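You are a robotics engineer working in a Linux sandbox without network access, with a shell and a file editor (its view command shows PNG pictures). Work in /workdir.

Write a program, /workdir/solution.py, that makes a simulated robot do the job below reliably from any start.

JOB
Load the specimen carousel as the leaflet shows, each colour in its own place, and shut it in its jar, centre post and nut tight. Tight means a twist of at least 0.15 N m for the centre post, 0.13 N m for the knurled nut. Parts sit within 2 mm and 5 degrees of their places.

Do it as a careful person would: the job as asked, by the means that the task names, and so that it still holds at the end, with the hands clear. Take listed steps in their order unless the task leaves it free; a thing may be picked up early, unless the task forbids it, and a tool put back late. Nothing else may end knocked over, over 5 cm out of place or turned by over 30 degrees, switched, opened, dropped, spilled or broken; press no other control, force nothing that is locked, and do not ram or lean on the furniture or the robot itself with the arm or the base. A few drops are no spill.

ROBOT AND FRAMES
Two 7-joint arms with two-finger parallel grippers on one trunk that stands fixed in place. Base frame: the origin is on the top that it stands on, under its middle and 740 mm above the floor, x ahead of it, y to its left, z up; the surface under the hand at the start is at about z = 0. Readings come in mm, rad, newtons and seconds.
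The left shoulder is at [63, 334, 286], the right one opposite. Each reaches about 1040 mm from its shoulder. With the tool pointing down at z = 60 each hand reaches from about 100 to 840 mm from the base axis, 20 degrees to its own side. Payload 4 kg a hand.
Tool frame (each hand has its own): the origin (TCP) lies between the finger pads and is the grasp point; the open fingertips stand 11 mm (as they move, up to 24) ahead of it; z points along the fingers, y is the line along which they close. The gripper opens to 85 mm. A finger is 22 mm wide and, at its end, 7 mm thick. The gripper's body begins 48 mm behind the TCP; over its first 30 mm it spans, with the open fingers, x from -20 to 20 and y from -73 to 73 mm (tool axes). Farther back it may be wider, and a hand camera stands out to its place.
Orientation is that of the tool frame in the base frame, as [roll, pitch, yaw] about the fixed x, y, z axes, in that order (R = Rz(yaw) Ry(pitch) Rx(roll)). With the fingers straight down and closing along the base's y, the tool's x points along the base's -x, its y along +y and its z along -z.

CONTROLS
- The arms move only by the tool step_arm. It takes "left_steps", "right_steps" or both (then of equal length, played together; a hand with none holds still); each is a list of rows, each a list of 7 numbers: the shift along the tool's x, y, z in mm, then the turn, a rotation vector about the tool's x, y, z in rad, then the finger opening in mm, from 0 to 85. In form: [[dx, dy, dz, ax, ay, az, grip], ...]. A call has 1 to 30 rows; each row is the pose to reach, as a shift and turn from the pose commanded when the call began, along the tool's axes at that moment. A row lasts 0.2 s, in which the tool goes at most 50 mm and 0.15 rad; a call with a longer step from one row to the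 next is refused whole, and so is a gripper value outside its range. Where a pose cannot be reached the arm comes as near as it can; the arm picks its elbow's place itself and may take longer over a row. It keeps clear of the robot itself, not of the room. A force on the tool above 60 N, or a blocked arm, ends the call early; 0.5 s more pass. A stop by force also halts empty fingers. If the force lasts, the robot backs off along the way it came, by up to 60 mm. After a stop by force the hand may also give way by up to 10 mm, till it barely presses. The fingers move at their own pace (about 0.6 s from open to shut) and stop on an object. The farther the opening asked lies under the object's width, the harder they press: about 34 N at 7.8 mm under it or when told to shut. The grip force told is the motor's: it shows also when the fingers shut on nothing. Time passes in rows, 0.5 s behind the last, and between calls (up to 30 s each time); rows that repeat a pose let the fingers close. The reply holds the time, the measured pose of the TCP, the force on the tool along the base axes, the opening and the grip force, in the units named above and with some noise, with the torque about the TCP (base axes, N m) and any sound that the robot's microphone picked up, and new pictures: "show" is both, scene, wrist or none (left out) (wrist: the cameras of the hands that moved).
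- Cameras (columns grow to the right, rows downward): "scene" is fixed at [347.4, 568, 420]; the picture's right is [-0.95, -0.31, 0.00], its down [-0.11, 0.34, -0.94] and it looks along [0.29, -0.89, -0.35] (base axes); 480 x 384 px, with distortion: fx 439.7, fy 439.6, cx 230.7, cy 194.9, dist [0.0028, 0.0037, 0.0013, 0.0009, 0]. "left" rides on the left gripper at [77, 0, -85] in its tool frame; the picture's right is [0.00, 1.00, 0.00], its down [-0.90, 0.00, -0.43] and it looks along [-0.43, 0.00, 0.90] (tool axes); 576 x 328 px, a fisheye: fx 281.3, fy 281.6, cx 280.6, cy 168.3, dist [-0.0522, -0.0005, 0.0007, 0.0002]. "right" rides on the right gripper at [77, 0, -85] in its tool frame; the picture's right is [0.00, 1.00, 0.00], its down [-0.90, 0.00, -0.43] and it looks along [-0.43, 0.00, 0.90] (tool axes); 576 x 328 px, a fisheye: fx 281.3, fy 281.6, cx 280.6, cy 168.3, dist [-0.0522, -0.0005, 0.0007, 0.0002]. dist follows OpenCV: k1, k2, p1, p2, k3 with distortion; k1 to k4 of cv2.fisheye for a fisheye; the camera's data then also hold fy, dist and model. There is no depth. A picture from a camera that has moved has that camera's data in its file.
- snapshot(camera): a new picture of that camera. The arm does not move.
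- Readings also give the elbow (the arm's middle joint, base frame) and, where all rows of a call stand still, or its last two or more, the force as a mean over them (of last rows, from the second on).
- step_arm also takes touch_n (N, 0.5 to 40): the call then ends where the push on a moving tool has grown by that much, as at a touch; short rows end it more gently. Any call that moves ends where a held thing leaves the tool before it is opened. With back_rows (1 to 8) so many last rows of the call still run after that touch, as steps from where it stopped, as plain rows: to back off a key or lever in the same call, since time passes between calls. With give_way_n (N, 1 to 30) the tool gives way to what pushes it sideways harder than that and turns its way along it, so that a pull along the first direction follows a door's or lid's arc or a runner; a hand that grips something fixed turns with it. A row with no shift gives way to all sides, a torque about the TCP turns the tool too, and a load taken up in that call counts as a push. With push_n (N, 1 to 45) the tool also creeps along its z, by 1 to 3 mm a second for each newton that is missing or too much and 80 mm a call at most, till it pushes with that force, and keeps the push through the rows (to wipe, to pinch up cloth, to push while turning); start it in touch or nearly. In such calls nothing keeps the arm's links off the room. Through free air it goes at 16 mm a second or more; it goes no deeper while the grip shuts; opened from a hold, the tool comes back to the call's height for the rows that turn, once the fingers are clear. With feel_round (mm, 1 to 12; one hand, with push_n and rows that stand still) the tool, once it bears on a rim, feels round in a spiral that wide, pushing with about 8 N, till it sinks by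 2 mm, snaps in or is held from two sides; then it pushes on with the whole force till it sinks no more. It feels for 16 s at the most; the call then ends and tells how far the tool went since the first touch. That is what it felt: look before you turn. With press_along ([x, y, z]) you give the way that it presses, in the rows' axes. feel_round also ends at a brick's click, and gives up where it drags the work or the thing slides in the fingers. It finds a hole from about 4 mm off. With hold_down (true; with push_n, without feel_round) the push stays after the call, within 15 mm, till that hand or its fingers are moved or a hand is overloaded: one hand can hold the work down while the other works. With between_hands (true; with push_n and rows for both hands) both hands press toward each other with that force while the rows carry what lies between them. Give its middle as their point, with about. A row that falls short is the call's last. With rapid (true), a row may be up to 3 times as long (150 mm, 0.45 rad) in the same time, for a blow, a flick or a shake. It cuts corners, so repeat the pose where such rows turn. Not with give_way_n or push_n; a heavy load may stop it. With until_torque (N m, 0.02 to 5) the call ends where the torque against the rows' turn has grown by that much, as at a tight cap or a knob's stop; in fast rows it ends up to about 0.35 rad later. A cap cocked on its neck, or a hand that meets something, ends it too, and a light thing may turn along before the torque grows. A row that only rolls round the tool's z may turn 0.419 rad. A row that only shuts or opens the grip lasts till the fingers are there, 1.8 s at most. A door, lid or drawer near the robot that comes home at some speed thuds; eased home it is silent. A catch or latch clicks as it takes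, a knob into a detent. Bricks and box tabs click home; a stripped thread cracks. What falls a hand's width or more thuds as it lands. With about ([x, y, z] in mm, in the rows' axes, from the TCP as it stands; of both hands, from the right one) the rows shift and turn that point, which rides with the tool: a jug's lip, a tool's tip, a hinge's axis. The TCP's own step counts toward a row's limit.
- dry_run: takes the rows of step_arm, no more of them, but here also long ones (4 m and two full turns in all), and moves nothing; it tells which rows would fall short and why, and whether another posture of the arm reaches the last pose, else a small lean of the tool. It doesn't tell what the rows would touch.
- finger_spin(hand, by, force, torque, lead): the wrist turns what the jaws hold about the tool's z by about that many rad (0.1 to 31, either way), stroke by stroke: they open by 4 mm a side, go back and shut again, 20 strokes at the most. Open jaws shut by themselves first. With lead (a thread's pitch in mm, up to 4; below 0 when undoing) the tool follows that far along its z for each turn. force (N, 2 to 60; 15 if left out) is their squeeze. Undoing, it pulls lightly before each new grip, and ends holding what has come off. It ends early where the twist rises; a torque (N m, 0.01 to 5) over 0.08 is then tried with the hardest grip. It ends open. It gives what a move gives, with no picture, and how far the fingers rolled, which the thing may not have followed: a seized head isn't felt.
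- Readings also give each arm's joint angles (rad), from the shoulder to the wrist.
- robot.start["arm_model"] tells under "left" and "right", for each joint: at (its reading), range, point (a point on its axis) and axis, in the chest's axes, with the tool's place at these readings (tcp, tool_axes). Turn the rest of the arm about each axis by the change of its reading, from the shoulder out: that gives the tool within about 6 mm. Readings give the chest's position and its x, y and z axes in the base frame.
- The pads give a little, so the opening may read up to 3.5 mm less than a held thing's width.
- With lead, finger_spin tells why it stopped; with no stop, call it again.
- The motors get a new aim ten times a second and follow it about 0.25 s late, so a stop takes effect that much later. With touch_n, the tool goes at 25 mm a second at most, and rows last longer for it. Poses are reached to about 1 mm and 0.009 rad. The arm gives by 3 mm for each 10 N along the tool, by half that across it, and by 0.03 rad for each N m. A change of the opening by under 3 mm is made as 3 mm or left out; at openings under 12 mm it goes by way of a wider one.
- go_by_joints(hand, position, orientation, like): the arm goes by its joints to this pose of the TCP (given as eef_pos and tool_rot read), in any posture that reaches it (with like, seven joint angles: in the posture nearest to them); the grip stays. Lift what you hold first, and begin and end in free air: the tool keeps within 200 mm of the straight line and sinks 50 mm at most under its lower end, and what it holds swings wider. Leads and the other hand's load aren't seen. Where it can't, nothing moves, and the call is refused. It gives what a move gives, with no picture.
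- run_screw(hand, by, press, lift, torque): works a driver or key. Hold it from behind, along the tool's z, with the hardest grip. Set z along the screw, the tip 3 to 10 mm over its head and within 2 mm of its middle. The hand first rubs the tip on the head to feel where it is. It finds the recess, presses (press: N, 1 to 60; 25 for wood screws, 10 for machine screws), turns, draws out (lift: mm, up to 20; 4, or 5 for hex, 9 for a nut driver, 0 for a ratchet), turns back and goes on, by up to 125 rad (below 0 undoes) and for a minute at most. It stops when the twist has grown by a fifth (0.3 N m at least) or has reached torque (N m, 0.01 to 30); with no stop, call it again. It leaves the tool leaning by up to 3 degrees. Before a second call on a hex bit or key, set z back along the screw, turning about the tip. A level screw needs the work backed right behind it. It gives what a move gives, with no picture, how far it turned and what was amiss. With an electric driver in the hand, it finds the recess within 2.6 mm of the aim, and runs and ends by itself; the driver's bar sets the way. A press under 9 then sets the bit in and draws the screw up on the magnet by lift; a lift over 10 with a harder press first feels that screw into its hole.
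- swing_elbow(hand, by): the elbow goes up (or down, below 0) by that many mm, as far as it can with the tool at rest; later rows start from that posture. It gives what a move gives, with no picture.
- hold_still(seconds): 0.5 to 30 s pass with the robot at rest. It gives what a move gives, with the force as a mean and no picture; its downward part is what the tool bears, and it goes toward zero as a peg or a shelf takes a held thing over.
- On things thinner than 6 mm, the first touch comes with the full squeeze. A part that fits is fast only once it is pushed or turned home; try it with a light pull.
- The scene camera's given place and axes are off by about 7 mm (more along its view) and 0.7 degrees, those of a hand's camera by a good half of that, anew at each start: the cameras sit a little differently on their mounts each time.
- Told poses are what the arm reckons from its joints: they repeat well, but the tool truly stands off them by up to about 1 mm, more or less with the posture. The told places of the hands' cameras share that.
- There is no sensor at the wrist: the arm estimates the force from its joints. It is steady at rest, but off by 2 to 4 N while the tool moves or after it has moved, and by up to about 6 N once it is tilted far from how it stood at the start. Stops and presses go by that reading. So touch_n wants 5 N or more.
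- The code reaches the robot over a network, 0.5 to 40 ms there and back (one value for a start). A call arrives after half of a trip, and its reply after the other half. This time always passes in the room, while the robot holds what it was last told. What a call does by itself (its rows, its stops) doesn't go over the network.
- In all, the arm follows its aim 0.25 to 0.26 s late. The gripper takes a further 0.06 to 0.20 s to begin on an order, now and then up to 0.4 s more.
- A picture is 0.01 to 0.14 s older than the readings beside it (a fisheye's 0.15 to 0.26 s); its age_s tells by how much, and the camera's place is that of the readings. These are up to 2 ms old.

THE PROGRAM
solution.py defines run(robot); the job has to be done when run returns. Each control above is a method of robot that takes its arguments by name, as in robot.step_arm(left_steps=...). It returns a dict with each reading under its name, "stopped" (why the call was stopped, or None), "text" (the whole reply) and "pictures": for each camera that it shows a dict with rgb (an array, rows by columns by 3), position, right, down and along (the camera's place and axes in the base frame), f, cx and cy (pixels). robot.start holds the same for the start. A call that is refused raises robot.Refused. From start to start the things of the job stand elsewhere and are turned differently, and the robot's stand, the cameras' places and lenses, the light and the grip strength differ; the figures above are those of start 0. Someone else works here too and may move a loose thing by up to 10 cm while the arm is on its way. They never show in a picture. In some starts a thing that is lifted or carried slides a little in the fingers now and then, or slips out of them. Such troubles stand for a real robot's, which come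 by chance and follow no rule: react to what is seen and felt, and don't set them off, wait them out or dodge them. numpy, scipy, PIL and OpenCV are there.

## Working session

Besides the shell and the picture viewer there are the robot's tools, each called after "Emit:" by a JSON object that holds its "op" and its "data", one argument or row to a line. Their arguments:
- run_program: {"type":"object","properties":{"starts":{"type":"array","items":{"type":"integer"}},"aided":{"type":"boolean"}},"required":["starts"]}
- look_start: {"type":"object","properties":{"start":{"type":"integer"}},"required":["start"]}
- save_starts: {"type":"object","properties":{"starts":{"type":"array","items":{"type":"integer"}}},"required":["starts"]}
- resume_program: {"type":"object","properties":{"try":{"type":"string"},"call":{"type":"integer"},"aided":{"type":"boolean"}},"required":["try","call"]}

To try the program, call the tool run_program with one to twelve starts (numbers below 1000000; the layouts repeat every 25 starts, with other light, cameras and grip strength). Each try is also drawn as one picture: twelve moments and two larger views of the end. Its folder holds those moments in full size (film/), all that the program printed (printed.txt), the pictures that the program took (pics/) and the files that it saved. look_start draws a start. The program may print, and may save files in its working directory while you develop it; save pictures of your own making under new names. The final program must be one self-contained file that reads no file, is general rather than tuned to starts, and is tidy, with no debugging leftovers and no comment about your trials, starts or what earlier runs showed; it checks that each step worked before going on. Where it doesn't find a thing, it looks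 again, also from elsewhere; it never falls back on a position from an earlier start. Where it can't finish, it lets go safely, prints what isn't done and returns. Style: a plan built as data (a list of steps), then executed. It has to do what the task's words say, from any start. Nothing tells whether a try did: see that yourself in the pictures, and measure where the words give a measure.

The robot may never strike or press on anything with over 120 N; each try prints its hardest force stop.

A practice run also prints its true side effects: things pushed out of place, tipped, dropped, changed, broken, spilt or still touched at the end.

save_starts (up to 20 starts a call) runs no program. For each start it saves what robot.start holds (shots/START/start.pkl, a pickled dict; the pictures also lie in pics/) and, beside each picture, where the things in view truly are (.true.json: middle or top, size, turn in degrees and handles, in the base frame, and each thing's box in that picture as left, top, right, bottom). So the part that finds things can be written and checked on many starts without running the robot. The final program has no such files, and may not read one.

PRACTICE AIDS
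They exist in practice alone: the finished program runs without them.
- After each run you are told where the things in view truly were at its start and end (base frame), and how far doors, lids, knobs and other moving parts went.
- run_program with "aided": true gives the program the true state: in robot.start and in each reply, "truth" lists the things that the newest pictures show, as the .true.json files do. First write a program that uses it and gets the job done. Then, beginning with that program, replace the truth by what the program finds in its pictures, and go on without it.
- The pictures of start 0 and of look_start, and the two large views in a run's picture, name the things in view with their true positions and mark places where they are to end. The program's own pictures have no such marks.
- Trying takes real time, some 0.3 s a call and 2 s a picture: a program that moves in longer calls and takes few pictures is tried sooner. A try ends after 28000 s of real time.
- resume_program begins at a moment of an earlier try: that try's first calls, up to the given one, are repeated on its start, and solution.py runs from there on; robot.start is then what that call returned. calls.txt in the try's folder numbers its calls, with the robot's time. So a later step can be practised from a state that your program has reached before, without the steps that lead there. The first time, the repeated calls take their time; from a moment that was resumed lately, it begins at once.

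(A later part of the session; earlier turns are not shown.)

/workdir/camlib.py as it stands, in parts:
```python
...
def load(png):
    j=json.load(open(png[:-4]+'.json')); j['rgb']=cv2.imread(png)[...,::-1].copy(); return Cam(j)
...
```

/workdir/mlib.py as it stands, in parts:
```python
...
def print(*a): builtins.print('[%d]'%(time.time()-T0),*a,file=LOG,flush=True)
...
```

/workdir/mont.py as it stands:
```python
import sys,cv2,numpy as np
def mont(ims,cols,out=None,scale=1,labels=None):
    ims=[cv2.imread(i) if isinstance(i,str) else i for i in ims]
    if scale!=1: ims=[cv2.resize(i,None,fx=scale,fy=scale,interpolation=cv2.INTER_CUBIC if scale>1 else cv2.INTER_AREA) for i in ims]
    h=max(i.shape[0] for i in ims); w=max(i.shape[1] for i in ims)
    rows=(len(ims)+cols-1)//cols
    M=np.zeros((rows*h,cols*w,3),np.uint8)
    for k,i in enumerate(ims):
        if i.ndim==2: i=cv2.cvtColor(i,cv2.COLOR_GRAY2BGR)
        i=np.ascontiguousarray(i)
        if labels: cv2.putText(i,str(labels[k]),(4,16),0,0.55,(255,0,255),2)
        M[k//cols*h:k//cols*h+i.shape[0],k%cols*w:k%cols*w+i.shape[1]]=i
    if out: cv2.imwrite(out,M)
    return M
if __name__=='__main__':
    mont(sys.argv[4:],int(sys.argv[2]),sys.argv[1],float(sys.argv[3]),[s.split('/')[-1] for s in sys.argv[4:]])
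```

Emit:
{"op": "run_program", "data": {
  "starts": [101,102,103,104,105,106,107,108,109,110,111,112],
  "aided": true
}}

```text
start 101: the program ran to its end; ended at 38 s after 29 calls; force stops 0; side effects: none; picture: runs/009_start101/film.png
truly, at the start (base frame, mm): jar base middle [541.0, -339.0, 28.0], turned 142.0 degrees; carousel plate middle [329.0, -142.0, 12.0], turned 168.0 degrees; small mount middle [781.0, -422.0, 10.0], turned 140.0 degrees; grounding collar middle [921.0, -480.0, 5.0], turned 122.0 degrees; small mount middle [745.0, -372.0, 10.0], turned 121.0 degrees; grounding collar middle [856.0, -366.0, 5.0], turned 137.0 degrees; small mount middle [882.0, -515.0, 10.0], turned 108.0 degrees; grounding collar middle [832.0, -288.0, 5.0], turned 141.0 degrees; pin stub middle [487.0, -33.0, 13.0], turned 141.0 degrees; pin stub middle [517.0, 5.0, 13.0], turned 141.0 degrees; pin stub middle [412.0, 27.0, 13.0], turned 141.0 degrees; pin stub middle [442.0, 65.0, 13.0], turned 141.0 degrees; pin stub middle [592.0, -56.0, 13.0], turned 141.0 degrees; pin stub middle [524.0, -63.0, 13.0], turned 141.0 degrees; pin stub middle [479.0, 35.0, 13.0], turned 141.0 degrees; pin stub middle [449.0, -3.0, 13.0], turned 141.0 degrees
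truly, at the end (base frame, mm): jar base middle [541.0, -339.0, 28.0], turned 142.0 degrees; carousel plate middle [329.0, -142.0, 12.0], turned 168.0 degrees; small mount middle [781.0, -422.0, 10.0], turned 140.0 degrees; grounding collar middle [921.0, -480.0, 5.0], turned 122.0 degrees; small mount middle [745.0, -372.0, 10.0], turned 121.0 degrees; grounding collar middle [856.0, -366.0, 5.0], turned 137.0 degrees; small mount middle [882.0, -515.0, 10.0], turned 108.0 degrees; grounding collar middle [832.0, -288.0, 5.0], turned 141.0 degrees; pin stub middle [487.0, -33.0, 13.0], turned 141.0 degrees; pin stub middle [517.0, 5.0, 13.0], turned 141.0 degrees; pin stub middle [412.0, 27.0, 13.0], turned 141.0 degrees; pin stub middle [442.0, 65.0, 13.0], turned 141.0 degrees; pin stub middle [592.0, -56.0, 13.0], turned 141.0 degrees; pin stub middle [524.0, -63.0, 13.0], turned 141.0 degrees; pin stub middle [479.0, 35.0, 13.0], turned 141.0 degrees; pin stub middle [449.0, -3.0, 13.0], turned 141.0 degrees
16:41:00
16:43:52

start 102: the program ran to its end; ended at 38 s after 29 calls; force stops 0; side effects: none; picture: runs/009_start102/film.png
truly, at the start (base frame, mm): jar base middle [557.0, -357.0, 28.0], turned 146.0 degrees; carousel plate middle [321.0, -126.0, 12.0], turned 146.0 degrees; small mount middle [828.0, -425.0, 10.0], turned 123.0 degrees; grounding collar middle [895.0, -504.0, 5.0], turned 119.0 degrees; small mount middle [783.0, -398.0, 10.0], turned 113.0 degrees; grounding collar middle [750.0, -318.0, 5.0], turned 131.0 degrees; small mount middle [927.0, -389.0, 10.0], turned 119.0 degrees; grounding collar middle [755.0, -229.0, 5.0], turned 112.0 degrees; pin stub middle [485.0, -68.0, 13.0], turned 132.0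 degrees; pin stub middle [521.0, -36.0, 13.0], turned 132.0 degrees; pin stub middle [421.0, 3.0, 13.0], turned 132.0 degrees; pin stub middle [456.0, 36.0, 13.0], turned 132.0 degrees; pin stub middle [585.0, -107.0, 13.0], turned 132.0 degrees; pin stub middle [517.0, -104.0, 13.0], turned 132.0 degrees; pin stub middle [488.0, 0.0, 13.0], turned 132.0 degrees; pin stub middle [453.0, -32.0, 13.0], turned 132.0 degrees
truly, at the end (base frame, mm): jar base middle [557.0, -357.0, 28.0], turned 146.0 degrees; carousel plate middle [321.0, -126.0, 12.0], turned 146.0 degrees; small mount middle [828.0, -425.0, 10.0], turned 123.0 degrees; grounding collar middle [895.0, -504.0, 5.0], turned 119.0 degrees; small mount middle [783.0, -398.0, 10.0], turned 113.0 degrees; grounding collar middle [750.0, -318.0, 5.0], turned 131.0 degrees; small mount middle [927.0, -389.0, 10.0], turned 119.0 degrees; grounding collar middle [755.0, -229.0, 5.0], turned 112.0 degrees; pin stub middle [485.0, -68.0, 13.0], turned 132.0 degrees; pin stub middle [521.0, -36.0, 13.0], turned 132.0 degrees; pin stub middle [421.0, 3.0, 13.0], turned 132.0 degrees; pin stub middle [456.0, 36.0, 13.0], turned 132.0 degrees; pin stub middle [585.0, -107.0, 13.0], turned 132.0 degrees; pin stub middle [517.0, -104.0, 13.0], turned 132.0 degrees; pin stub middle [488.0, 0.0, 13.0], turned 132.0 degrees; pin stub middle [453.0, -32.0, 13.0], turned 132.0 degrees
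16:42:12
16:44:53

start 103: the program ran to its end; ended at 36 s after 29 calls; force stops 0; side effects: none; picture: runs/009_start103/film.png
truly, at the start (base frame, mm): jar base middle [556.0, -336.0, 28.0], turned 135.0 degrees; carousel plate middle [320.0, -126.0, 12.0], turned 162.0 degrees; small mount middle [661.0, -442.0, 10.0], turned 143.0 degrees; grounding collar middle [921.0, -432.0, 5.0], turned 141.0 degrees; small mount middle [807.0, -410.0, 10.0], turned 125.0 degrees; grounding collar middle [871.0, -391.0, 5.0], turned 147.0 degrees; small mount middle [863.0, -480.0, 10.0], turned 127.0 degrees; grounding collar middle [751.0, -257.0, 5.0], turned 101.0 degrees; pin stub middle [478.0, -62.0, 13.0], turned 132.0 degrees; pin stub middle [514.0, -30.0, 13.0], turned 132.0 degrees; pin stub middle [414.0, 9.0, 13.0], turned 132.0 degrees; pin stub middle [450.0, 41.0, 13.0], turned 132.0 degrees; pin stub middle [578.0, -101.0, 13.0], turned 132.0 degrees; pin stub middle [510.0, -98.0, 13.0], turned 132.0 degrees; pin stub middle [482.0, 6.0, 13.0], turned 132.0 degrees; pin stub middle [446.0, -26.0, 13.0], turned 132.0 degrees
truly, at the end (base frame, mm): jar base middle [556.0, -336.0, 28.0], turned 135.0 degrees; carousel plate middle [320.0, -126.0, 12.0], turned 162.0 degrees; small mount middle [661.0, -442.0, 10.0], turned 143.0 degrees; grounding collar middle [921.0, -432.0, 5.0], turned 141.0 degrees; small mount middle [807.0, -410.0, 10.0], turned 125.0 degrees; grounding collar middle [871.0, -391.0, 5.0], turned 147.0 degrees; small mount middle [863.0, -480.0, 10.0], turned 127.0 degrees; grounding collar middle [751.0, -257.0, 5.0], turned 101.0 degrees; pin stub middle [478.0, -62.0, 13.0], turned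 132.0 degrees; pin stub middle [514.0, -30.0, 13.0], turned 132.0 degrees; pin stub middle [414.0, 9.0, 13.0], turned 132.0 degrees; pin stub middle [450.0, 41.0, 13.0], turned 132.0 degrees; pin stub middle [578.0, -101.0, 13.0], turned 132.0 degrees; pin stub middle [510.0, -98.0, 13.0], turned 132.0 degrees; pin stub middle [482.0, 6.0, 13.0], turned 132.0 degrees; pin stub middle [446.0, -26.0, 13.0], turned 132.0 degrees
16:41:05
16:43:48

start 104: the program ran to its end; ended at 38 s after 29 calls; force stops 0; side effects: none; picture: runs/009_start104/film.png
truly, at the start (base frame, mm): jar base middle [539.0, -368.0, 28.0], turned 133.0 degrees; carousel plate middle [316.0, -127.0, 12.0], turned 166.0 degrees; small mount middle [692.0, -411.0, 10.0], turned 113.0 degrees; grounding collar middle [934.0, -490.0, 5.0], turned 144.0 degrees; small mount middle [773.0, -391.0, 10.0], turned 121.0 degrees; grounding collar middle [773.0, -286.0, 5.0], turned 151.0 degrees; small mount middle [907.0, -410.0, 10.0], turned 122.0 degrees; grounding collar middle [846.0, -322.0, 5.0], turned 131.0 degrees; pin stub middle [482.0, -72.0, 13.0], turned 129.0 degrees; pin stub middle [519.0, -42.0, 13.0], turned 129.0 degrees; pin stub middle [422.0, 3.0, 13.0], turned 129.0 degrees; pin stub middle [459.0, 33.0, 13.0], turned 129.0 degrees; pin stub middle [579.0, -117.0, 13.0], turned 129.0 degrees; pin stub middle [512.0, -109.0, 13.0], turned 129.0 degrees; pin stub middle [489.0, -4.0, 13.0], turned 129.0 degrees; pin stub middle [452.0, -34.0, 13.0], turned 129.0 degrees
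truly, at the end (base frame, mm): jar base middle [539.0, -368.0, 28.0], turned 133.0 degrees; carousel plate middle [316.0, -127.0, 12.0], turned 166.0 degrees; small mount middle [692.0, -411.0, 10.0], turned 113.0 degrees; grounding collar middle [934.0, -490.0, 5.0], turned 144.0 degrees; small mount middle [773.0, -391.0, 10.0], turned 121.0 degrees; grounding collar middle [773.0, -286.0, 5.0], turned 151.0 degrees; small mount middle [907.0, -410.0, 10.0], turned 122.0 degrees; grounding collar middle [846.0, -322.0, 5.0], turned 131.0 degrees; pin stub middle [482.0, -72.0, 13.0], turned 129.0 degrees; pin stub middle [519.0, -42.0, 13.0], turned 129.0 degrees; pin stub middle [422.0, 3.0, 13.0], turned 129.0 degrees; pin stub middle [459.0, 33.0, 13.0], turned 129.0 degrees; pin stub middle [579.0, -117.0, 13.0], turned 129.0 degrees; pin stub middle [512.0, -109.0, 13.0], turned 129.0 degrees; pin stub middle [489.0, -4.0, 13.0], turned 129.0 degrees; pin stub middle [452.0, -34.0, 13.0], turned 129.0 degrees
16:42:14
16:44:52

start 105: the program ran to its end; ended at 37 s after 29 calls; force stops 0; side effects: none; picture: runs/009_start105/film.png
truly, at the start (base frame, mm): jar base middle [580.0, -325.0, 28.0], turned 136.0 degrees; carousel plate middle [409.0, -132.0, 12.0], turned 140.0 degrees; small mount middle [793.0, -416.0, 10.0], turned 146.0 degrees; grounding collar middle [1001.0, -434.0, 5.0], turned 102.0 degrees; small mount middle [744.0, -376.0, 10.0], turned 120.0 degrees; grounding collar middle [867.0, -271.0, 5.0], turned 134.0 degrees; small mount middle [933.0, -456.0, 10.0], turned 169.0 degrees; grounding collar middle [919.0, -342.0, 5.0], turned 108.0 degrees; pin stub middle [518.0, -65.0, 13.0], turned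 134.0 degrees; pin stub middle [553.0, -32.0, 13.0], turned 134.0 degrees; pin stub middle [452.0, 4.0, 13.0], turned 134.0 degrees; pin stub middle [487.0, 38.0, 13.0], turned 134.0 degrees; pin stub middle [619.0, -102.0, 13.0], turned 134.0 degrees; pin stub middle [551.0, -100.0, 13.0], turned 134.0 degrees; pin stub middle [520.0, 3.0, 13.0], turned 134.0 degrees; pin stub middle [485.0, -30.0, 13.0], turned 134.0 degrees
truly, at the end (base frame, mm): jar base middle [580.0, -325.0, 28.0], turned 136.0 degrees; carousel plate middle [409.0, -132.0, 12.0], turned 140.0 degrees; small mount middle [793.0, -416.0, 10.0], turned 146.0 degrees; grounding collar middle [1001.0, -434.0, 5.0], turned 102.0 degrees; small mount middle [744.0, -376.0, 10.0], turned 120.0 degrees; grounding collar middle [867.0, -271.0, 5.0], turned 134.0 degrees; small mount middle [933.0, -456.0, 10.0], turned 169.0 degrees; grounding collar middle [919.0, -342.0, 5.0], turned 108.0 degrees; pin stub middle [518.0, -65.0, 13.0], turned 134.0 degrees; pin stub middle [553.0, -32.0, 13.0], turned 134.0 degrees; pin stub middle [452.0, 4.0, 13.0], turned 134.0 degrees; pin stub middle [487.0, 38.0, 13.0], turned 134.0 degrees; pin stub middle [619.0, -102.0, 13.0], turned 134.0 degrees; pin stub middle [551.0, -100.0, 13.0], turned 134.0 degrees; pin stub middle [520.0, 3.0, 13.0], turned 134.0 degrees; pin stub middle [485.0, -30.0, 13.0], turned 134.0 degrees
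16:42:12
16:44:48

start 106: the program ran to its end; ended at 36 s after 29 calls; force stops 0; side effects: none; picture: runs/009_start106/film.png
truly, at the start (base frame, mm): jar base middle [518.0, -334.0, 28.0], turned 130.0 degrees; carousel plate middle [364.0, -151.0, 12.0], turned 147.0 degrees; small mount middle [814.0, -474.0, 10.0], turned 128.0 degrees; grounding collar middle [914.0, -390.0, 5.0], turned 126.0 degrees; small mount middle [709.0, -404.0, 10.0], turned 155.0 degrees; grounding collar middle [875.0, -337.0, 5.0], turned 143.0 degrees; small mount middle [881.0, -456.0, 10.0], turned 134.0 degrees; grounding collar middle [743.0, -268.0, 5.0], turned 117.0 degrees; pin stub middle [468.0, -52.0, 13.0], turned 142.0 degrees; pin stub middle [497.0, -14.0, 13.0], turned 142.0 degrees; pin stub middle [392.0, 7.0, 13.0], turned 142.0 degrees; pin stub middle [422.0, 45.0, 13.0], turned 142.0 degrees; pin stub middle [573.0, -73.0, 13.0], turned 142.0 degrees; pin stub middle [505.0, -81.0, 13.0], turned 142.0 degrees; pin stub middle [459.0, 16.0, 13.0], turned 142.0 degrees; pin stub middle [430.0, -22.0, 13.0], turned 142.0 degrees
truly, at the end (base frame, mm): jar base middle [518.0, -334.0, 28.0], turned 130.0 degrees; carousel plate middle [364.0, -151.0, 12.0], turned 147.0 degrees; small mount middle [814.0, -474.0, 10.0], turned 128.0 degrees; grounding collar middle [914.0, -390.0, 5.0], turned 126.0 degrees; small mount middle [709.0, -404.0, 10.0], turned 155.0 degrees; grounding collar middle [875.0, -337.0, 5.0], turned 143.0 degrees; small mount middle [881.0, -456.0, 10.0], turned 134.0 degrees; grounding collar middle [743.0, -268.0, 5.0], turned 117.0 degrees; pin stub middle [468.0, -52.0, 13.0], turned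 142.0 degrees; pin stub middle [497.0, -14.0, 13.0], turned 142.0 degrees; pin stub middle [392.0, 7.0, 13.0], turned 142.0 degrees; pin stub middle [422.0, 45.0, 13.0], turned 142.0 degrees; pin stub middle [573.0, -73.0, 13.0], turned 142.0 degrees; pin stub middle [505.0, -81.0, 13.0], turned 142.0 degrees; pin stub middle [459.0, 16.0, 13.0], turned 142.0 degrees; pin stub middle [430.0, -22.0, 13.0], turned 142.0 degrees
16:39:58
16:42:58

start 107: the program ran to its end; ended at 38 s after 29 calls; force stops 0; side effects: none; picture: runs/009_start107/film.png
truly, at the start (base frame, mm): jar base middle [520.0, -320.0, 28.0], turned 147.0 degrees; carousel plate middle [357.0, -152.0, 12.0], turned 154.0 degrees; small mount middle [844.0, -312.0, 10.0], turned 99.0 degrees; grounding collar middle [932.0, -480.0, 5.0], turned 118.0 degrees; small mount middle [763.0, -298.0, 10.0], turned 152.0 degrees; grounding collar middle [906.0, -414.0, 5.0], turned 143.0 degrees; small mount middle [857.0, -449.0, 10.0], turned 125.0 degrees; grounding collar middle [867.0, -363.0, 5.0], turned 148.0 degrees; pin stub middle [507.0, -44.0, 13.0], turned 140.0 degrees; pin stub middle [538.0, -8.0, 13.0], turned 140.0 degrees; pin stub middle [434.0, 18.0, 13.0], turned 140.0 degrees; pin stub middle [465.0, 54.0, 13.0], turned 140.0 degrees; pin stub middle [611.0, -70.0, 13.0], turned 140.0 degrees; pin stub middle [543.0, -76.0, 13.0], turned 140.0 degrees; pin stub middle [501.0, 23.0, 13.0], turned 140.0 degrees; pin stub middle [470.0, -13.0, 13.0], turned 140.0 degrees
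truly, at the end (base frame, mm): jar base middle [520.0, -320.0, 28.0], turned 147.0 degrees; carousel plate middle [357.0, -152.0, 12.0], turned 154.0 degrees; small mount middle [844.0, -312.0, 10.0], turned 99.0 degrees; grounding collar middle [932.0, -480.0, 5.0], turned 118.0 degrees; small mount middle [763.0, -298.0, 10.0], turned 152.0 degrees; grounding collar middle [906.0, -414.0, 5.0], turned 143.0 degrees; small mount middle [857.0, -449.0, 10.0], turned 125.0 degrees; grounding collar middle [867.0, -363.0, 5.0], turned 148.0 degrees; pin stub middle [507.0, -44.0, 13.0], turned 140.0 degrees; pin stub middle [538.0, -8.0, 13.0], turned 140.0 degrees; pin stub middle [434.0, 18.0, 13.0], turned 140.0 degrees; pin stub middle [465.0, 54.0, 13.0], turned 140.0 degrees; pin stub middle [611.0, -70.0, 13.0], turned 140.0 degrees; pin stub middle [543.0, -76.0, 13.0], turned 140.0 degrees; pin stub middle [501.0, 23.0, 13.0], turned 140.0 degrees; pin stub middle [470.0, -13.0, 13.0], turned 140.0 degrees
16:39:55
16:42:59

start 108: the program ran to its end; ended at 37 s after 29 calls; force stops 0; side effects: none; picture: runs/009_start108/film.png
truly, at the start (base frame, mm): jar base middle [549.0, -375.0, 28.0], turned 132.0 degrees; carousel plate middle [307.0, -136.0, 12.0], turned 144.0 degrees; small mount middle [825.0, -416.0, 10.0], turned 121.0 degrees; grounding collar middle [903.0, -408.0, 5.0], turned 131.0 degrees; small mount middle [691.0, -309.0, 10.0], turned 164.0 degrees; grounding collar middle [865.0, -357.0, 5.0], turned 143.0 degrees; small mount middle [855.0, -452.0, 10.0], turned 148.0 degrees; grounding collar middle [776.0, -238.0, 5.0], turned 114.0 degrees; pin stub middle [459.0, -64.0, 13.0], turned 123.0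 degrees; pin stub middle [499.0, -37.0, 13.0], turned 123.0 degrees; pin stub middle [406.0, 17.0, 13.0], turned 123.0 degrees; pin stub middle [446.0, 43.0, 13.0], turned 123.0 degrees; pin stub middle [552.0, -117.0, 13.0], turned 123.0 degrees; pin stub middle [485.0, -104.0, 13.0], turned 123.0 degrees; pin stub middle [473.0, 3.0, 13.0], turned 123.0 degrees; pin stub middle [433.0, -23.0, 13.0], turned 123.0 degrees
truly, at the end (base frame, mm): jar base middle [549.0, -375.0, 28.0], turned 132.0 degrees; carousel plate middle [307.0, -136.0, 12.0], turned 144.0 degrees; small mount middle [825.0, -416.0, 10.0], turned 121.0 degrees; grounding collar middle [903.0, -408.0, 5.0], turned 131.0 degrees; small mount middle [691.0, -309.0, 10.0], turned 164.0 degrees; grounding collar middle [865.0, -357.0, 5.0], turned 143.0 degrees; small mount middle [855.0, -452.0, 10.0], turned 148.0 degrees; grounding collar middle [776.0, -238.0, 5.0], turned 114.0 degrees; pin stub middle [459.0, -64.0, 13.0], turned 123.0 degrees; pin stub middle [499.0, -37.0, 13.0], turned 123.0 degrees; pin stub middle [406.0, 17.0, 13.0], turned 123.0 degrees; pin stub middle [446.0, 43.0, 13.0], turned 123.0 degrees; pin stub middle [552.0, -117.0, 13.0], turned 123.0 degrees; pin stub middle [485.0, -104.0, 13.0], turned 123.0 degrees; pin stub middle [473.0, 3.0, 13.0], turned 123.0 degrees; pin stub middle [433.0, -23.0, 13.0], turned 123.0 degrees
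16:39:48
16:42:47

start 109: the program ran to its end; ended at 35 s after 29 calls; force stops 0; side effects: none; picture: runs/009_start109/film.png
truly, at the start (base frame, mm): jar base middle [538.0, -330.0, 28.0], turned 140.0 degrees; carousel plate middle [364.0, -158.0, 12.0], turned 162.0 degrees; small mount middle [766.0, -290.0, 10.0], turned 162.0 degrees; grounding collar middle [923.0, -427.0, 5.0], turned 133.0 degrees; small mount middle [812.0, -345.0, 10.0], turned 130.0 degrees; grounding collar middle [901.0, -361.0, 5.0], turned 137.0 degrees; small mount middle [847.0, -390.0, 10.0], turned 159.0 degrees; grounding collar middle [696.0, -370.0, 5.0], turned 114.0 degrees; pin stub middle [504.0, -75.0, 13.0], turned 131.0 degrees; pin stub middle [540.0, -44.0, 13.0], turned 131.0 degrees; pin stub middle [441.0, -3.0, 13.0], turned 131.0 degrees; pin stub middle [477.0, 29.0, 13.0], turned 131.0 degrees; pin stub middle [603.0, -116.0, 13.0], turned 131.0 degrees; pin stub middle [535.0, -111.0, 13.0], turned 131.0 degrees; pin stub middle [508.0, -7.0, 13.0], turned 131.0 degrees; pin stub middle [472.0, -39.0, 13.0], turned 131.0 degrees
truly, at the end (base frame, mm): jar base middle [538.0, -330.0, 28.0], turned 140.0 degrees; carousel plate middle [364.0, -158.0, 12.0], turned 162.0 degrees; small mount middle [766.0, -290.0, 10.0], turned 162.0 degrees; grounding collar middle [923.0, -427.0, 5.0], turned 133.0 degrees; small mount middle [812.0, -345.0, 10.0], turned 130.0 degrees; grounding collar middle [901.0, -361.0, 5.0], turned 137.0 degrees; small mount middle [847.0, -390.0, 10.0], turned 159.0 degrees; grounding collar middle [696.0, -370.0, 5.0], turned 114.0 degrees; pin stub middle [504.0, -75.0, 13.0], turned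 131.0 degrees; pin stub middle [540.0, -44.0, 13.0], turned 131.0 degrees; pin stub middle [441.0, -3.0, 13.0], turned 131.0 degrees; pin stub middle [477.0, 29.0, 13.0], turned 131.0 degrees; pin stub middle [603.0, -116.0, 13.0], turned 131.0 degrees; pin stub middle [535.0, -111.0, 13.0], turned 131.0 degrees; pin stub middle [508.0, -7.0, 13.0], turned 131.0 degrees; pin stub middle [472.0, -39.0, 13.0], turned 131.0 degrees
16:42:04
16:44:38

start 110: the program ran to its end; ended at 41 s after 29 calls; force stops 0; side effects: none; picture: runs/009_start110/film.png
truly, at the start (base frame, mm): jar base middle [590.0, -345.0, 28.0], turned 130.0 degrees; carousel plate middle [311.0, -128.0, 12.0], turned 160.0 degrees; small mount middle [796.0, -422.0, 10.0], turned 135.0 degrees; grounding collar middle [920.0, -422.0, 5.0], turned 132.0 degrees; small mount middle [738.0, -389.0, 10.0], turned 170.0 degrees; grounding collar middle [868.0, -350.0, 5.0], turned 131.0 degrees; small mount middle [833.0, -467.0, 10.0], turned 153.0 degrees; grounding collar middle [800.0, -294.0, 5.0], turned 170.0 degrees; pin stub middle [508.0, -94.0, 13.0], turned 137.0 degrees; pin stub middle [541.0, -59.0, 13.0], turned 137.0 degrees; pin stub middle [438.0, -29.0, 13.0], turned 137.0 degrees; pin stub middle [470.0, 6.0, 13.0], turned 137.0 degrees; pin stub middle [612.0, -123.0, 13.0], turned 137.0 degrees; pin stub middle [544.0, -126.0, 13.0], turned 137.0 degrees; pin stub middle [506.0, -26.0, 13.0], turned 137.0 degrees; pin stub middle [473.0, -61.0, 13.0], turned 137.0 degrees
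truly, at the end (base frame, mm): jar base middle [590.0, -345.0, 28.0], turned 130.0 degrees; carousel plate middle [311.0, -128.0, 12.0], turned 160.0 degrees; small mount middle [796.0, -422.0, 10.0], turned 135.0 degrees; grounding collar middle [920.0, -422.0, 5.0], turned 132.0 degrees; small mount middle [738.0, -389.0, 10.0], turned 170.0 degrees; grounding collar middle [868.0, -350.0, 5.0], turned 131.0 degrees; small mount middle [833.0, -467.0, 10.0], turned 153.0 degrees; grounding collar middle [800.0, -294.0, 5.0], turned 170.0 degrees; pin stub middle [508.0, -94.0, 13.0], turned 137.0 degrees; pin stub middle [541.0, -59.0, 13.0], turned 137.0 degrees; pin stub middle [438.0, -29.0, 13.0], turned 137.0 degrees; pin stub middle [470.0, 6.0, 13.0], turned 137.0 degrees; pin stub middle [612.0, -123.0, 13.0], turned 137.0 degrees; pin stub middle [544.0, -126.0, 13.0], turned 137.0 degrees; pin stub middle [506.0, -26.0, 13.0], turned 137.0 degrees; pin stub middle [473.0, -61.0, 13.0], turned 137.0 degrees
16:41:03
16:44:01

start 111: the program ran to its end; ended at 36 s after 29 calls; force stops 0; side effects: none; picture: runs/009_start111/film.png
truly, at the start (base frame, mm): jar base middle [585.0, -356.0, 28.0], turned 130.0 degrees; carousel plate middle [353.0, -162.0, 12.0], turned -169.0 degrees; small mount middle [817.0, -421.0, 10.0], turned 136.0 degrees; grounding collar middle [915.0, -413.0, 5.0], turned 153.0 degrees; small mount middle [707.0, -272.0, 10.0], turned 155.0 degrees; grounding collar middle [870.0, -344.0, 5.0], turned 109.0 degrees; small mount middle [857.0, -479.0, 10.0], turned 126.0 degrees; grounding collar middle [831.0, -294.0, 5.0], turned 134.0 degrees; pin stub middle [529.0, -81.0, 13.0], turned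 140.0 degrees; pin stub middle [559.0, -44.0, 13.0], turned 140.0 degrees; pin stub middle [455.0, -19.0, 13.0], turned 140.0 degrees; pin stub middle [485.0, 17.0, 13.0], turned 140.0 degrees; pin stub middle [633.0, -105.0, 13.0], turned 140.0 degrees; pin stub middle [566.0, -111.0, 13.0], turned 140.0 degrees; pin stub middle [522.0, -13.0, 13.0], turned 140.0 degrees; pin stub middle [492.0, -50.0, 13.0], turned 140.0 degrees
truly, at the end (base frame, mm): jar base middle [585.0, -356.0, 28.0], turned 130.0 degrees; carousel plate middle [353.0, -162.0, 12.0], turned -169.0 degrees; small mount middle [817.0, -421.0, 10.0], turned 136.0 degrees; grounding collar middle [915.0, -413.0, 5.0], turned 153.0 degrees; small mount middle [707.0, -272.0, 10.0], turned 155.0 degrees; grounding collar middle [870.0, -344.0, 5.0], turned 109.0 degrees; small mount middle [857.0, -479.0, 10.0], turned 126.0 degrees; grounding collar middle [831.0, -294.0, 5.0], turned 134.0 degrees; pin stub middle [529.0, -81.0, 13.0], turned 140.0 degrees; pin stub middle [559.0, -44.0, 13.0], turned 140.0 degrees; pin stub middle [455.0, -19.0, 13.0], turned 140.0 degrees; pin stub middle [485.0, 17.0, 13.0], turned 140.0 degrees; pin stub middle [633.0, -105.0, 13.0], turned 140.0 degrees; pin stub middle [566.0, -111.0, 13.0], turned 140.0 degrees; pin stub middle [522.0, -13.0, 13.0], turned 140.0 degrees; pin stub middle [492.0, -50.0, 13.0], turned 140.0 degrees
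16:40:53
16:43:41

start 112: the program ran to its end; ended at 36 s after 29 calls; force stops 0; side effects: none; picture: runs/009_start112/film.png
truly, at the start (base frame, mm): jar base middle [576.0, -335.0, 28.0], turned 140.0 degrees; carousel plate middle [291.0, -153.0, 12.0], turned 132.0 degrees; small mount middle [807.0, -415.0, 10.0], turned 151.0 degrees; grounding collar middle [920.0, -419.0, 5.0], turned 154.0 degrees; small mount middle [756.0, -254.0, 10.0], turned 161.0 degrees; grounding collar middle [875.0, -353.0, 5.0], turned 145.0 degrees; small mount middle [868.0, -452.0, 10.0], turned 120.0 degrees; grounding collar middle [814.0, -293.0, 5.0], turned 104.0 degrees; pin stub middle [472.0, -47.0, 13.0], turned 140.0 degrees; pin stub middle [503.0, -10.0, 13.0], turned 140.0 degrees; pin stub middle [399.0, 15.0, 13.0], turned 140.0 degrees; pin stub middle [430.0, 52.0, 13.0], turned 140.0 degrees; pin stub middle [576.0, -73.0, 13.0], turned 140.0 degrees; pin stub middle [508.0, -78.0, 13.0], turned 140.0 degrees; pin stub middle [466.0, 21.0, 13.0], turned 140.0 degrees; pin stub middle [435.0, -16.0, 13.0], turned 140.0 degrees
truly, at the end (base frame, mm): jar base middle [576.0, -335.0, 28.0], turned 140.0 degrees; carousel plate middle [291.0, -153.0, 12.0], turned 132.0 degrees; small mount middle [807.0, -415.0, 10.0], turned 151.0 degrees; grounding collar middle [920.0, -419.0, 5.0], turned 154.0 degrees; small mount middle [756.0, -254.0, 10.0], turned 161.0 degrees; grounding collar middle [875.0, -353.0, 5.0], turned 145.0 degrees; small mount middle [868.0, -452.0, 10.0], turned 120.0 degrees; grounding collar middle [814.0, -293.0, 5.0], turned 104.0 degrees; pin stub middle [472.0, -47.0, 13.0], turned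 140.0 degrees; pin stub middle [503.0, -10.0, 13.0], turned 140.0 degrees; pin stub middle [399.0, 15.0, 13.0], turned 140.0 degrees; pin stub middle [430.0, 52.0, 13.0], turned 140.0 degrees; pin stub middle [576.0, -73.0, 13.0], turned 140.0 degrees; pin stub middle [508.0, -78.0, 13.0], turned 140.0 degrees; pin stub middle [466.0, 21.0, 13.0], turned 140.0 degrees; pin stub middle [435.0, -16.0, 13.0], turned 140.0 degrees
16:39:58
16:42:53
```

```bash
cd /workdir; for d in runs/009*; do echo $d $(cat $d/printed.txt); done
```

```text
runs/009_start101 16:41:00 16:43:52
runs/009_start102 16:42:12 16:44:53
runs/009_start103 16:41:05 16:43:48
runs/009_start104 16:42:14 16:44:52
runs/009_start105 16:42:12 16:44:48
runs/009_start106 16:39:58 16:42:58
runs/009_start107 16:39:55 16:42:59
runs/009_start108 16:39:48 16:42:47
runs/009_start109 16:42:04 16:44:38
runs/009_start110 16:41:03 16:44:01
runs/009_start111 16:40:53 16:43:41
runs/009_start112 16:39:58 16:42:53
```

```bash
cd /workdir
python3 - <<'E'
import glob,cv2
from mont import mont
F=[sorted(glob.glob(f'runs/009_start{s}/pics/*_right.png'))[1:] for s in range(101,113)]
mont([f[9] for f in [[cv2.imread(x)[20:190,130:420] for x in f] for f in F]],6,'v/a.png',1.1)
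mont([F[i][k] for i in (0,4,6,9) for k in (0,1,2)],3,'v/b.png',1.1)
E
```

```text
(no output)
```

View /workdir/v/a.png

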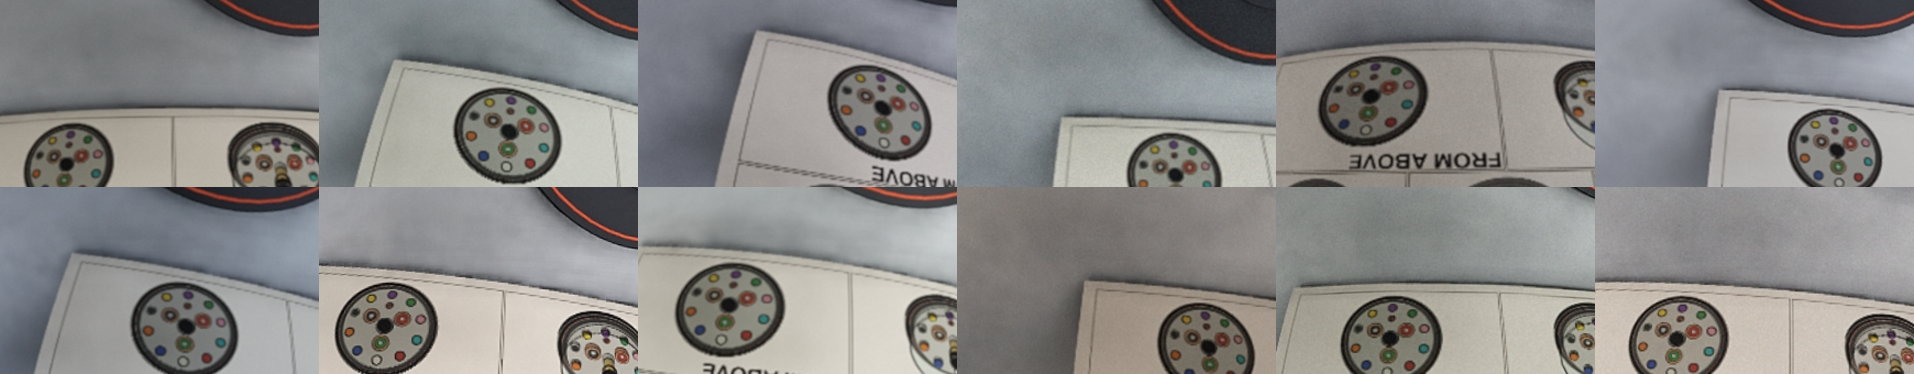

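View /workdir/v/b.png

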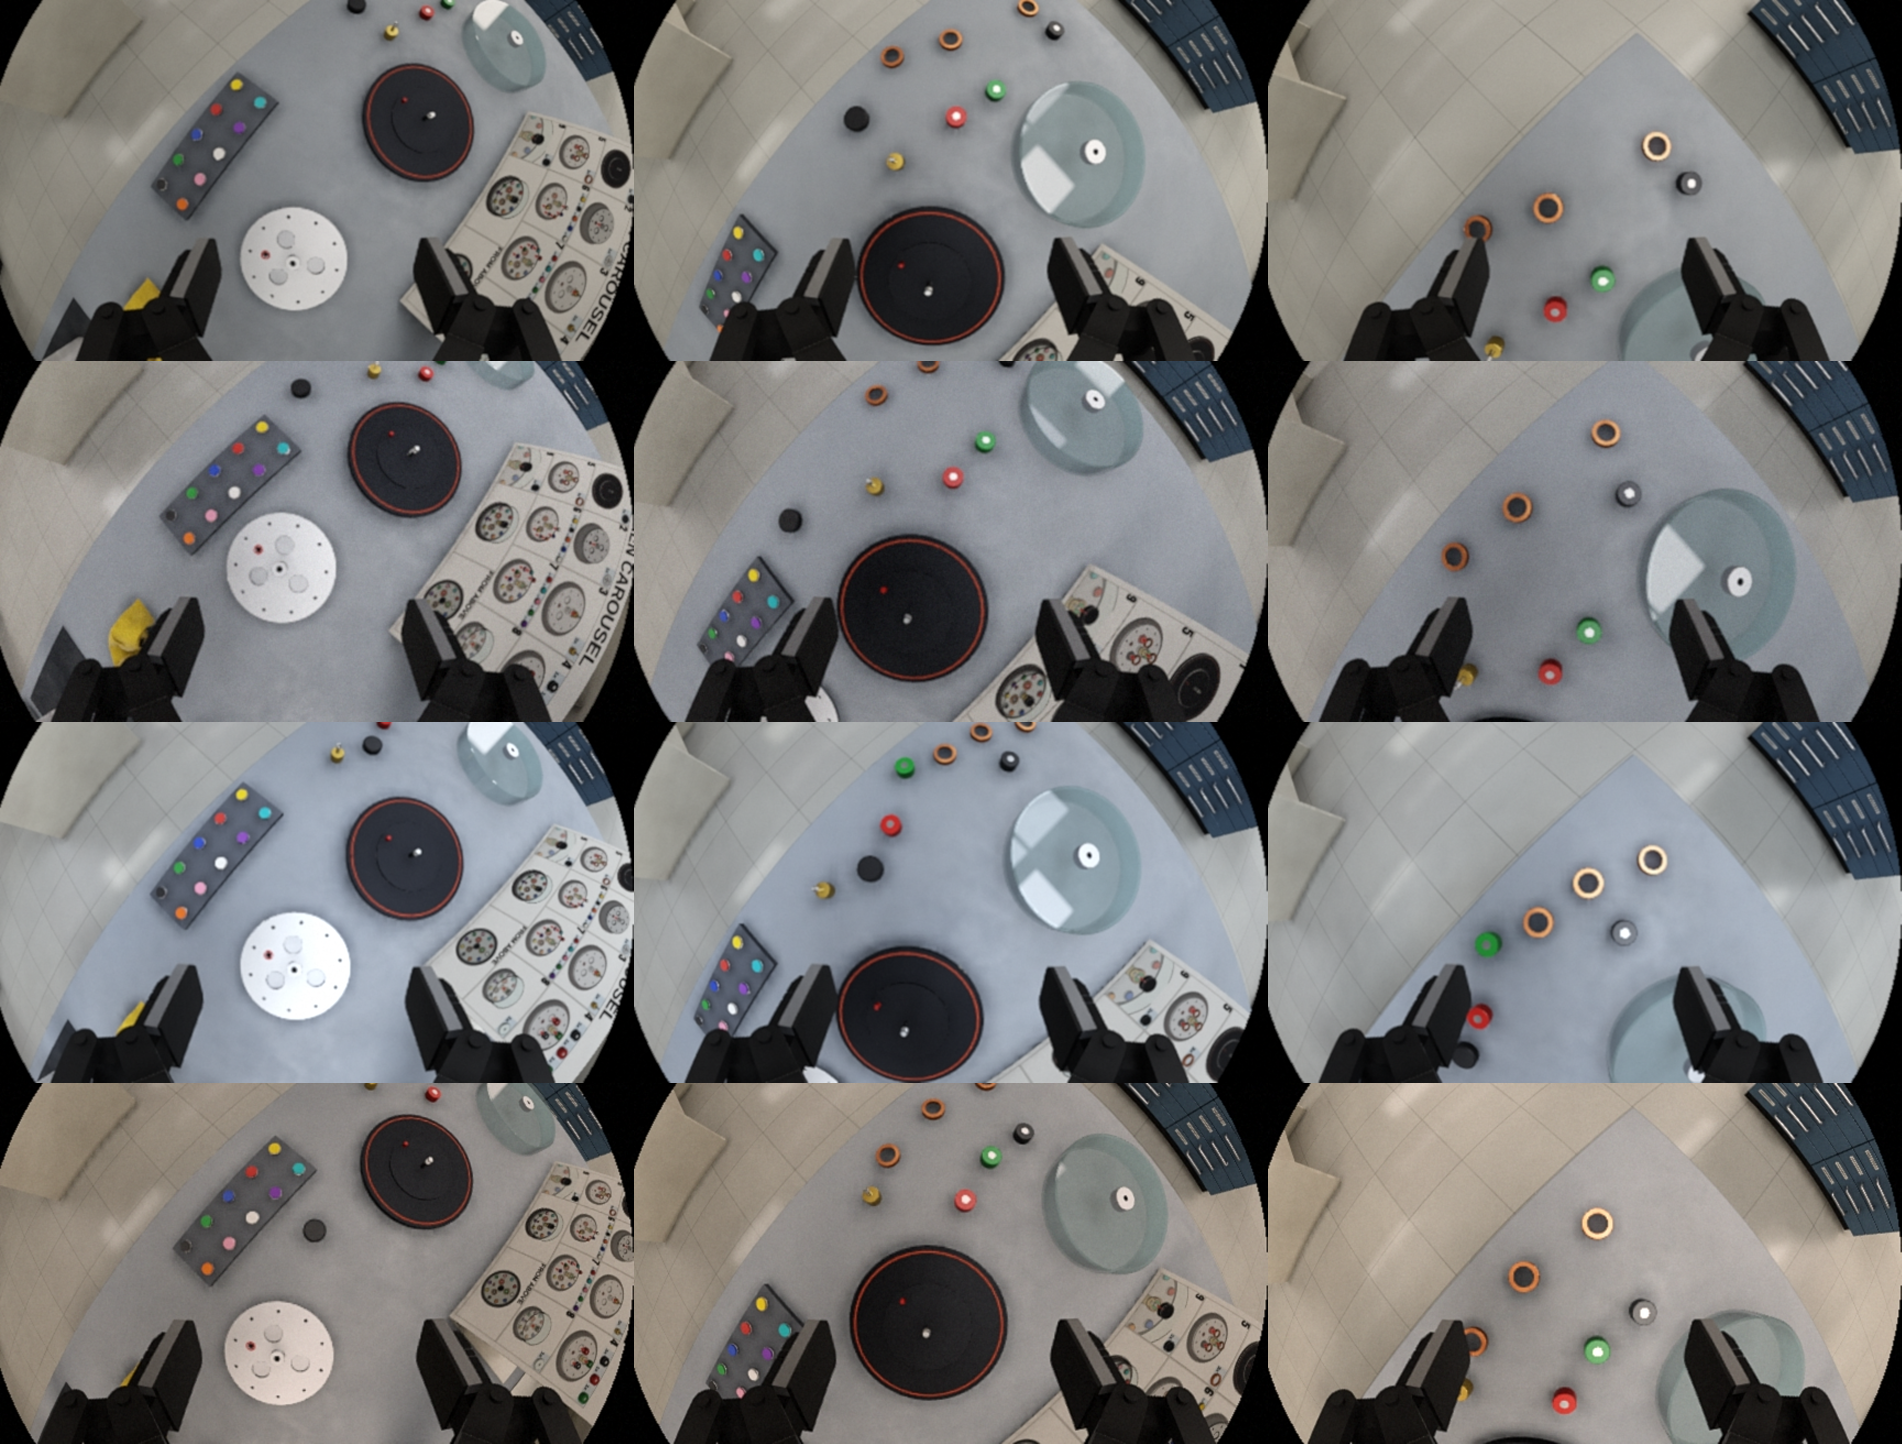

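```bash
cd /workdir; for s in 101 105; do grep move runs/009_start$s/log.txt | sed 's/.*move//' | cut -c1-125; echo; done; python3 - <<'E'
import glob,pickle,json
from mont import mont
F=[sorted(glob.glob(f'runs/009_start{s}/pics/*_right.png'))[1:] for s in range(101,113)]
mont([F[i][k] for i,k in [(4,3),(4,4),(6,5),(6,10),(9,11),(6,12)]],3,'v/b.png',1.1)
for s in range(0,25,4):
    p=pickle.load(open(f'shots/{s}/start.pkl','rb'))['pictures']['right']; print(p['f'],p['cx'],p['cy'],p['dist'],p['rgb'].shape)
for f in F[:4]: print({k:v for k,v in json.load(open(f[0][:-4]+'.json')).items() if k in('f','cx','cy','age_s')})
E
```

```text
 [250 380 330] err [ 0.4  0.3 -0.4] [-0.09 -0.11  0.09] q [ 0.56 -0.36  0.53  2.02  0.18  1.44  3.06] t 3.6
 [ 534.5 -444.7  400. ] err [-0.7 -0.3  0.2] [-0.11 -0.   -0.  ] q [ 0.29  0.56  1.1   1.03 -0.5   1.8  -2.53] t 4.9
 [ 627.09 -360.    270.13] err [ 0.21 -0.7  -0.23] [ 0.08  0.12 -0.08] q [ 0.09  0.36  0.23  1.64 -0.19  0.71  0.22] t 13.0
 [ 847.09 -400.    210.13] err [ 0.21 -0.1  -0.63] [ 0.08  0.12 -0.08] q [-0.05  0.96  0.2   0.72 -0.25  1.03  0.21] t 14.9
 [ 877.5  -472.61   82.65] err [0.5  0.71 0.65] [-0.1  -0.11  0.09] q [-0.1   1.12  0.21  0.85 -0.29  0.64  0.16] t 17.2
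 [ 846.85 -507.24   87.  ] err [0.55 0.34 0.7 ] [ 0.15 -0.19  0.22] q [-0.15  1.12  0.23  0.79 -0.28  0.81  0.14] t 18.5
 [ 774.77 -421.24   94.77] err [-0.07 -0.76 -0.47] [-0.03 -0.06 -0.01] q [-0.07  1.17  0.24  0.57 -0.22  1.35  0.08] t 20.6
 [ 650 -380  150] err [-0.4 -0.4 -0.8] [-0.02 -0.    0.11] q [ 0.03  0.8   0.24  1.17 -0.18  1.19  0.21] t 22.4
 [ 541. -339.  100.] err [ 0.3 -0.1  0.2] [-0.07 -0.28  0.07] q [ 0.34  0.68  0.57  1.7  -0.45  0.89 -0.98] t 25.1
 [ 541. -339.  100.] err [ 0.5  0.  -0.1] [-0.21 -0.    0.06] q [ 0.11  0.64  0.2   1.68 -0.16  0.83  0.16] t 27.9
 [ 541. -339.  100.] err [0.2 0.  0.1] [ 0.11 -0.05  0.1 ] q [-0.13  0.65 -0.17  1.68  0.14  0.83  1.3 ] t 30.6
 [ 382.1  -408.05  140.73] err [ 0.3  -0.55 -0.13] [ 0.04 -0.   -0.1 ] q [-0.07  0.36  0.04  2.05  0.18  0.84  0.86] t 32.4
 [ 329. -142.  110.] err [-0.3  0.3 -0.4] [0.07 0.13 0.08] q [ 0.63  0.36  0.04  2.18 -0.03  0.6  -0.4 ] t 34.5
 [438.53 -20.79 147.97] err [-0.03 -0.01 -0.47] [-0.07  0.09  0.16] q [ 0.79  0.46  0.07  1.87  0.12  0.57 -0.48] t 36.2
 [487. -33.  75.] err [ 0.  -0.7 -0.7] [0.03 0.01 0.11] q [ 0.59  0.75 -0.02  1.55  0.02  0.84 -0.27] t 37.7

 [250 380 330] err [-0.5 -0.4 -0.9] [-0.09 -0.11 -0.03] q [ 0.56 -0.36  0.53  2.03  0.18  1.43  3.06] t 3.6
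 [ 429.1 -422.8  400. ] err [-0.3 -0.2  0. ] [ 0.   -0.11 -0.13] q [ 0.74  0.34  1.44  1.42 -0.34  1.67 -2.49] t 5.0
 [ 627.09 -360.    270.13] err [ 0.11 -0.4   0.17] [-0.08  0.18  0.08] q [ 0.09  0.36  0.22  1.64 -0.18  0.72  0.22] t 13.2
 [ 847.09 -400.    210.13] err [-0.79  0.   -0.43] [-0.08  0.18  0.08] q [-0.05  0.96  0.19  0.73 -0.25  1.03  0.21] t 15.2
 [ 938.43 -427.34   67.14] err [ 0.07 -0.76 -0.14] [-0.13  0.05 -0.2 ] q [-0.08  1.18  0.09  0.96 -0.33  0.18  0.27] t 17.0
 [ 887.21 -449.59   81.33] err [-0.01 -0.21  0.27] [0.08 0.05 0.12] q [-0.11  1.12  0.11  0.86 -0.16  0.59  0.1 ] t 18.2
 [ 783.89 -414.98   94.5 ] err [-0.09  0.18  0.2 ] [-0.13 -0.33 -0.2 ] q [-0.08  1.15  0.13  0.6  -0.13  1.28  0.04] t 19.8
 [ 650 -380  150] err [ 0.   0.1 -0.1] [-0.09 -0.17  0.11] q [-0.04  0.79  0.1   1.17 -0.08  1.18  0.14] t 21.3
 [ 580. -325.  100.] err [0.  0.2 0.7] [-0.16 -0.06  0.02] q [ 0.27  0.73  0.44  1.55 -0.35  0.94 -1.12] t 24.1
 [ 580. -325.  100.] err [ 0.2 -0.4 -0.1] [-0.21  0.11 -0.11] q [ 0.05  0.71  0.07  1.53 -0.05  0.9   0.03] t 26.9
 [ 580. -325.  100.] err [-0.3 -0.2  0. ] [-0.13 -0.07  0.27] q [-0.18  0.74 -0.31  1.53  0.27  0.92  1.18] t 29.7
 [ 382.1  -408.05  140.73] err [-1.   -0.35  0.07] [-0.13  0.15 -0.22] q [-0.2   0.37 -0.13  2.05  0.25  0.85  0.77] t 31.6
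 [ 409. -132.  110.] err [ 0.4  0.3 -0.1] [-0.09 -0.02 -0.09] q [ 0.46  0.49 -0.07  1.94  0.05  0.71 -0.39] t 33.8
 [473.91 -53.41 147.97] err [ 0.49  0.81 -0.67] [ 0.02 -0.13 -0.01] q [ 0.6   0.47 -0.05  1.85  0.18  0.58 -0.43] t 35.2
 [518. -65.  75.] err [-0.2  0.1  0. ] [ 0.3   0.11 -0.  ] q [ 0.45  0.77 -0.11  1.51  0.1   0.86 -0.25] t 36.6

281.3 280.6 168.3 [-0.0522 -0.0005  0.0007  0.0002] (328, 576, 3)
281.3 280.6 168.3 [-0.0522 -0.0005  0.0007  0.0002] (328, 576, 3)
281.3 280.6 168.3 [-0.0522 -0.0005  0.0007  0.0002] (328, 576, 3)
281.3 280.6 168.3 [-0.0522 -0.0005  0.0007  0.0002] (328, 576, 3)
281.3 280.6 168.3 [-0.0522 -0.0005  0.0007  0.0002] (328, 576, 3)
281.3 280.6 168.3 [-0.0522 -0.0005  0.0007  0.0002] (328, 576, 3)
281.3 280.6 168.3 [-0.0522 -0.0005  0.0007  0.0002] (328, 576, 3)
{'f': 281.3, 'cx': 280.6, 'cy': 168.3, 'age_s': 0.229}
{'f': 281.3, 'cx': 280.6, 'cy': 168.3, 'age_s': 0.203}
{'f': 281.3, 'cx': 280.6, 'cy': 168.3, 'age_s': 0.224}
{'f': 281.3, 'cx': 280.6, 'cy': 168.3, 'age_s': 0.195}
```

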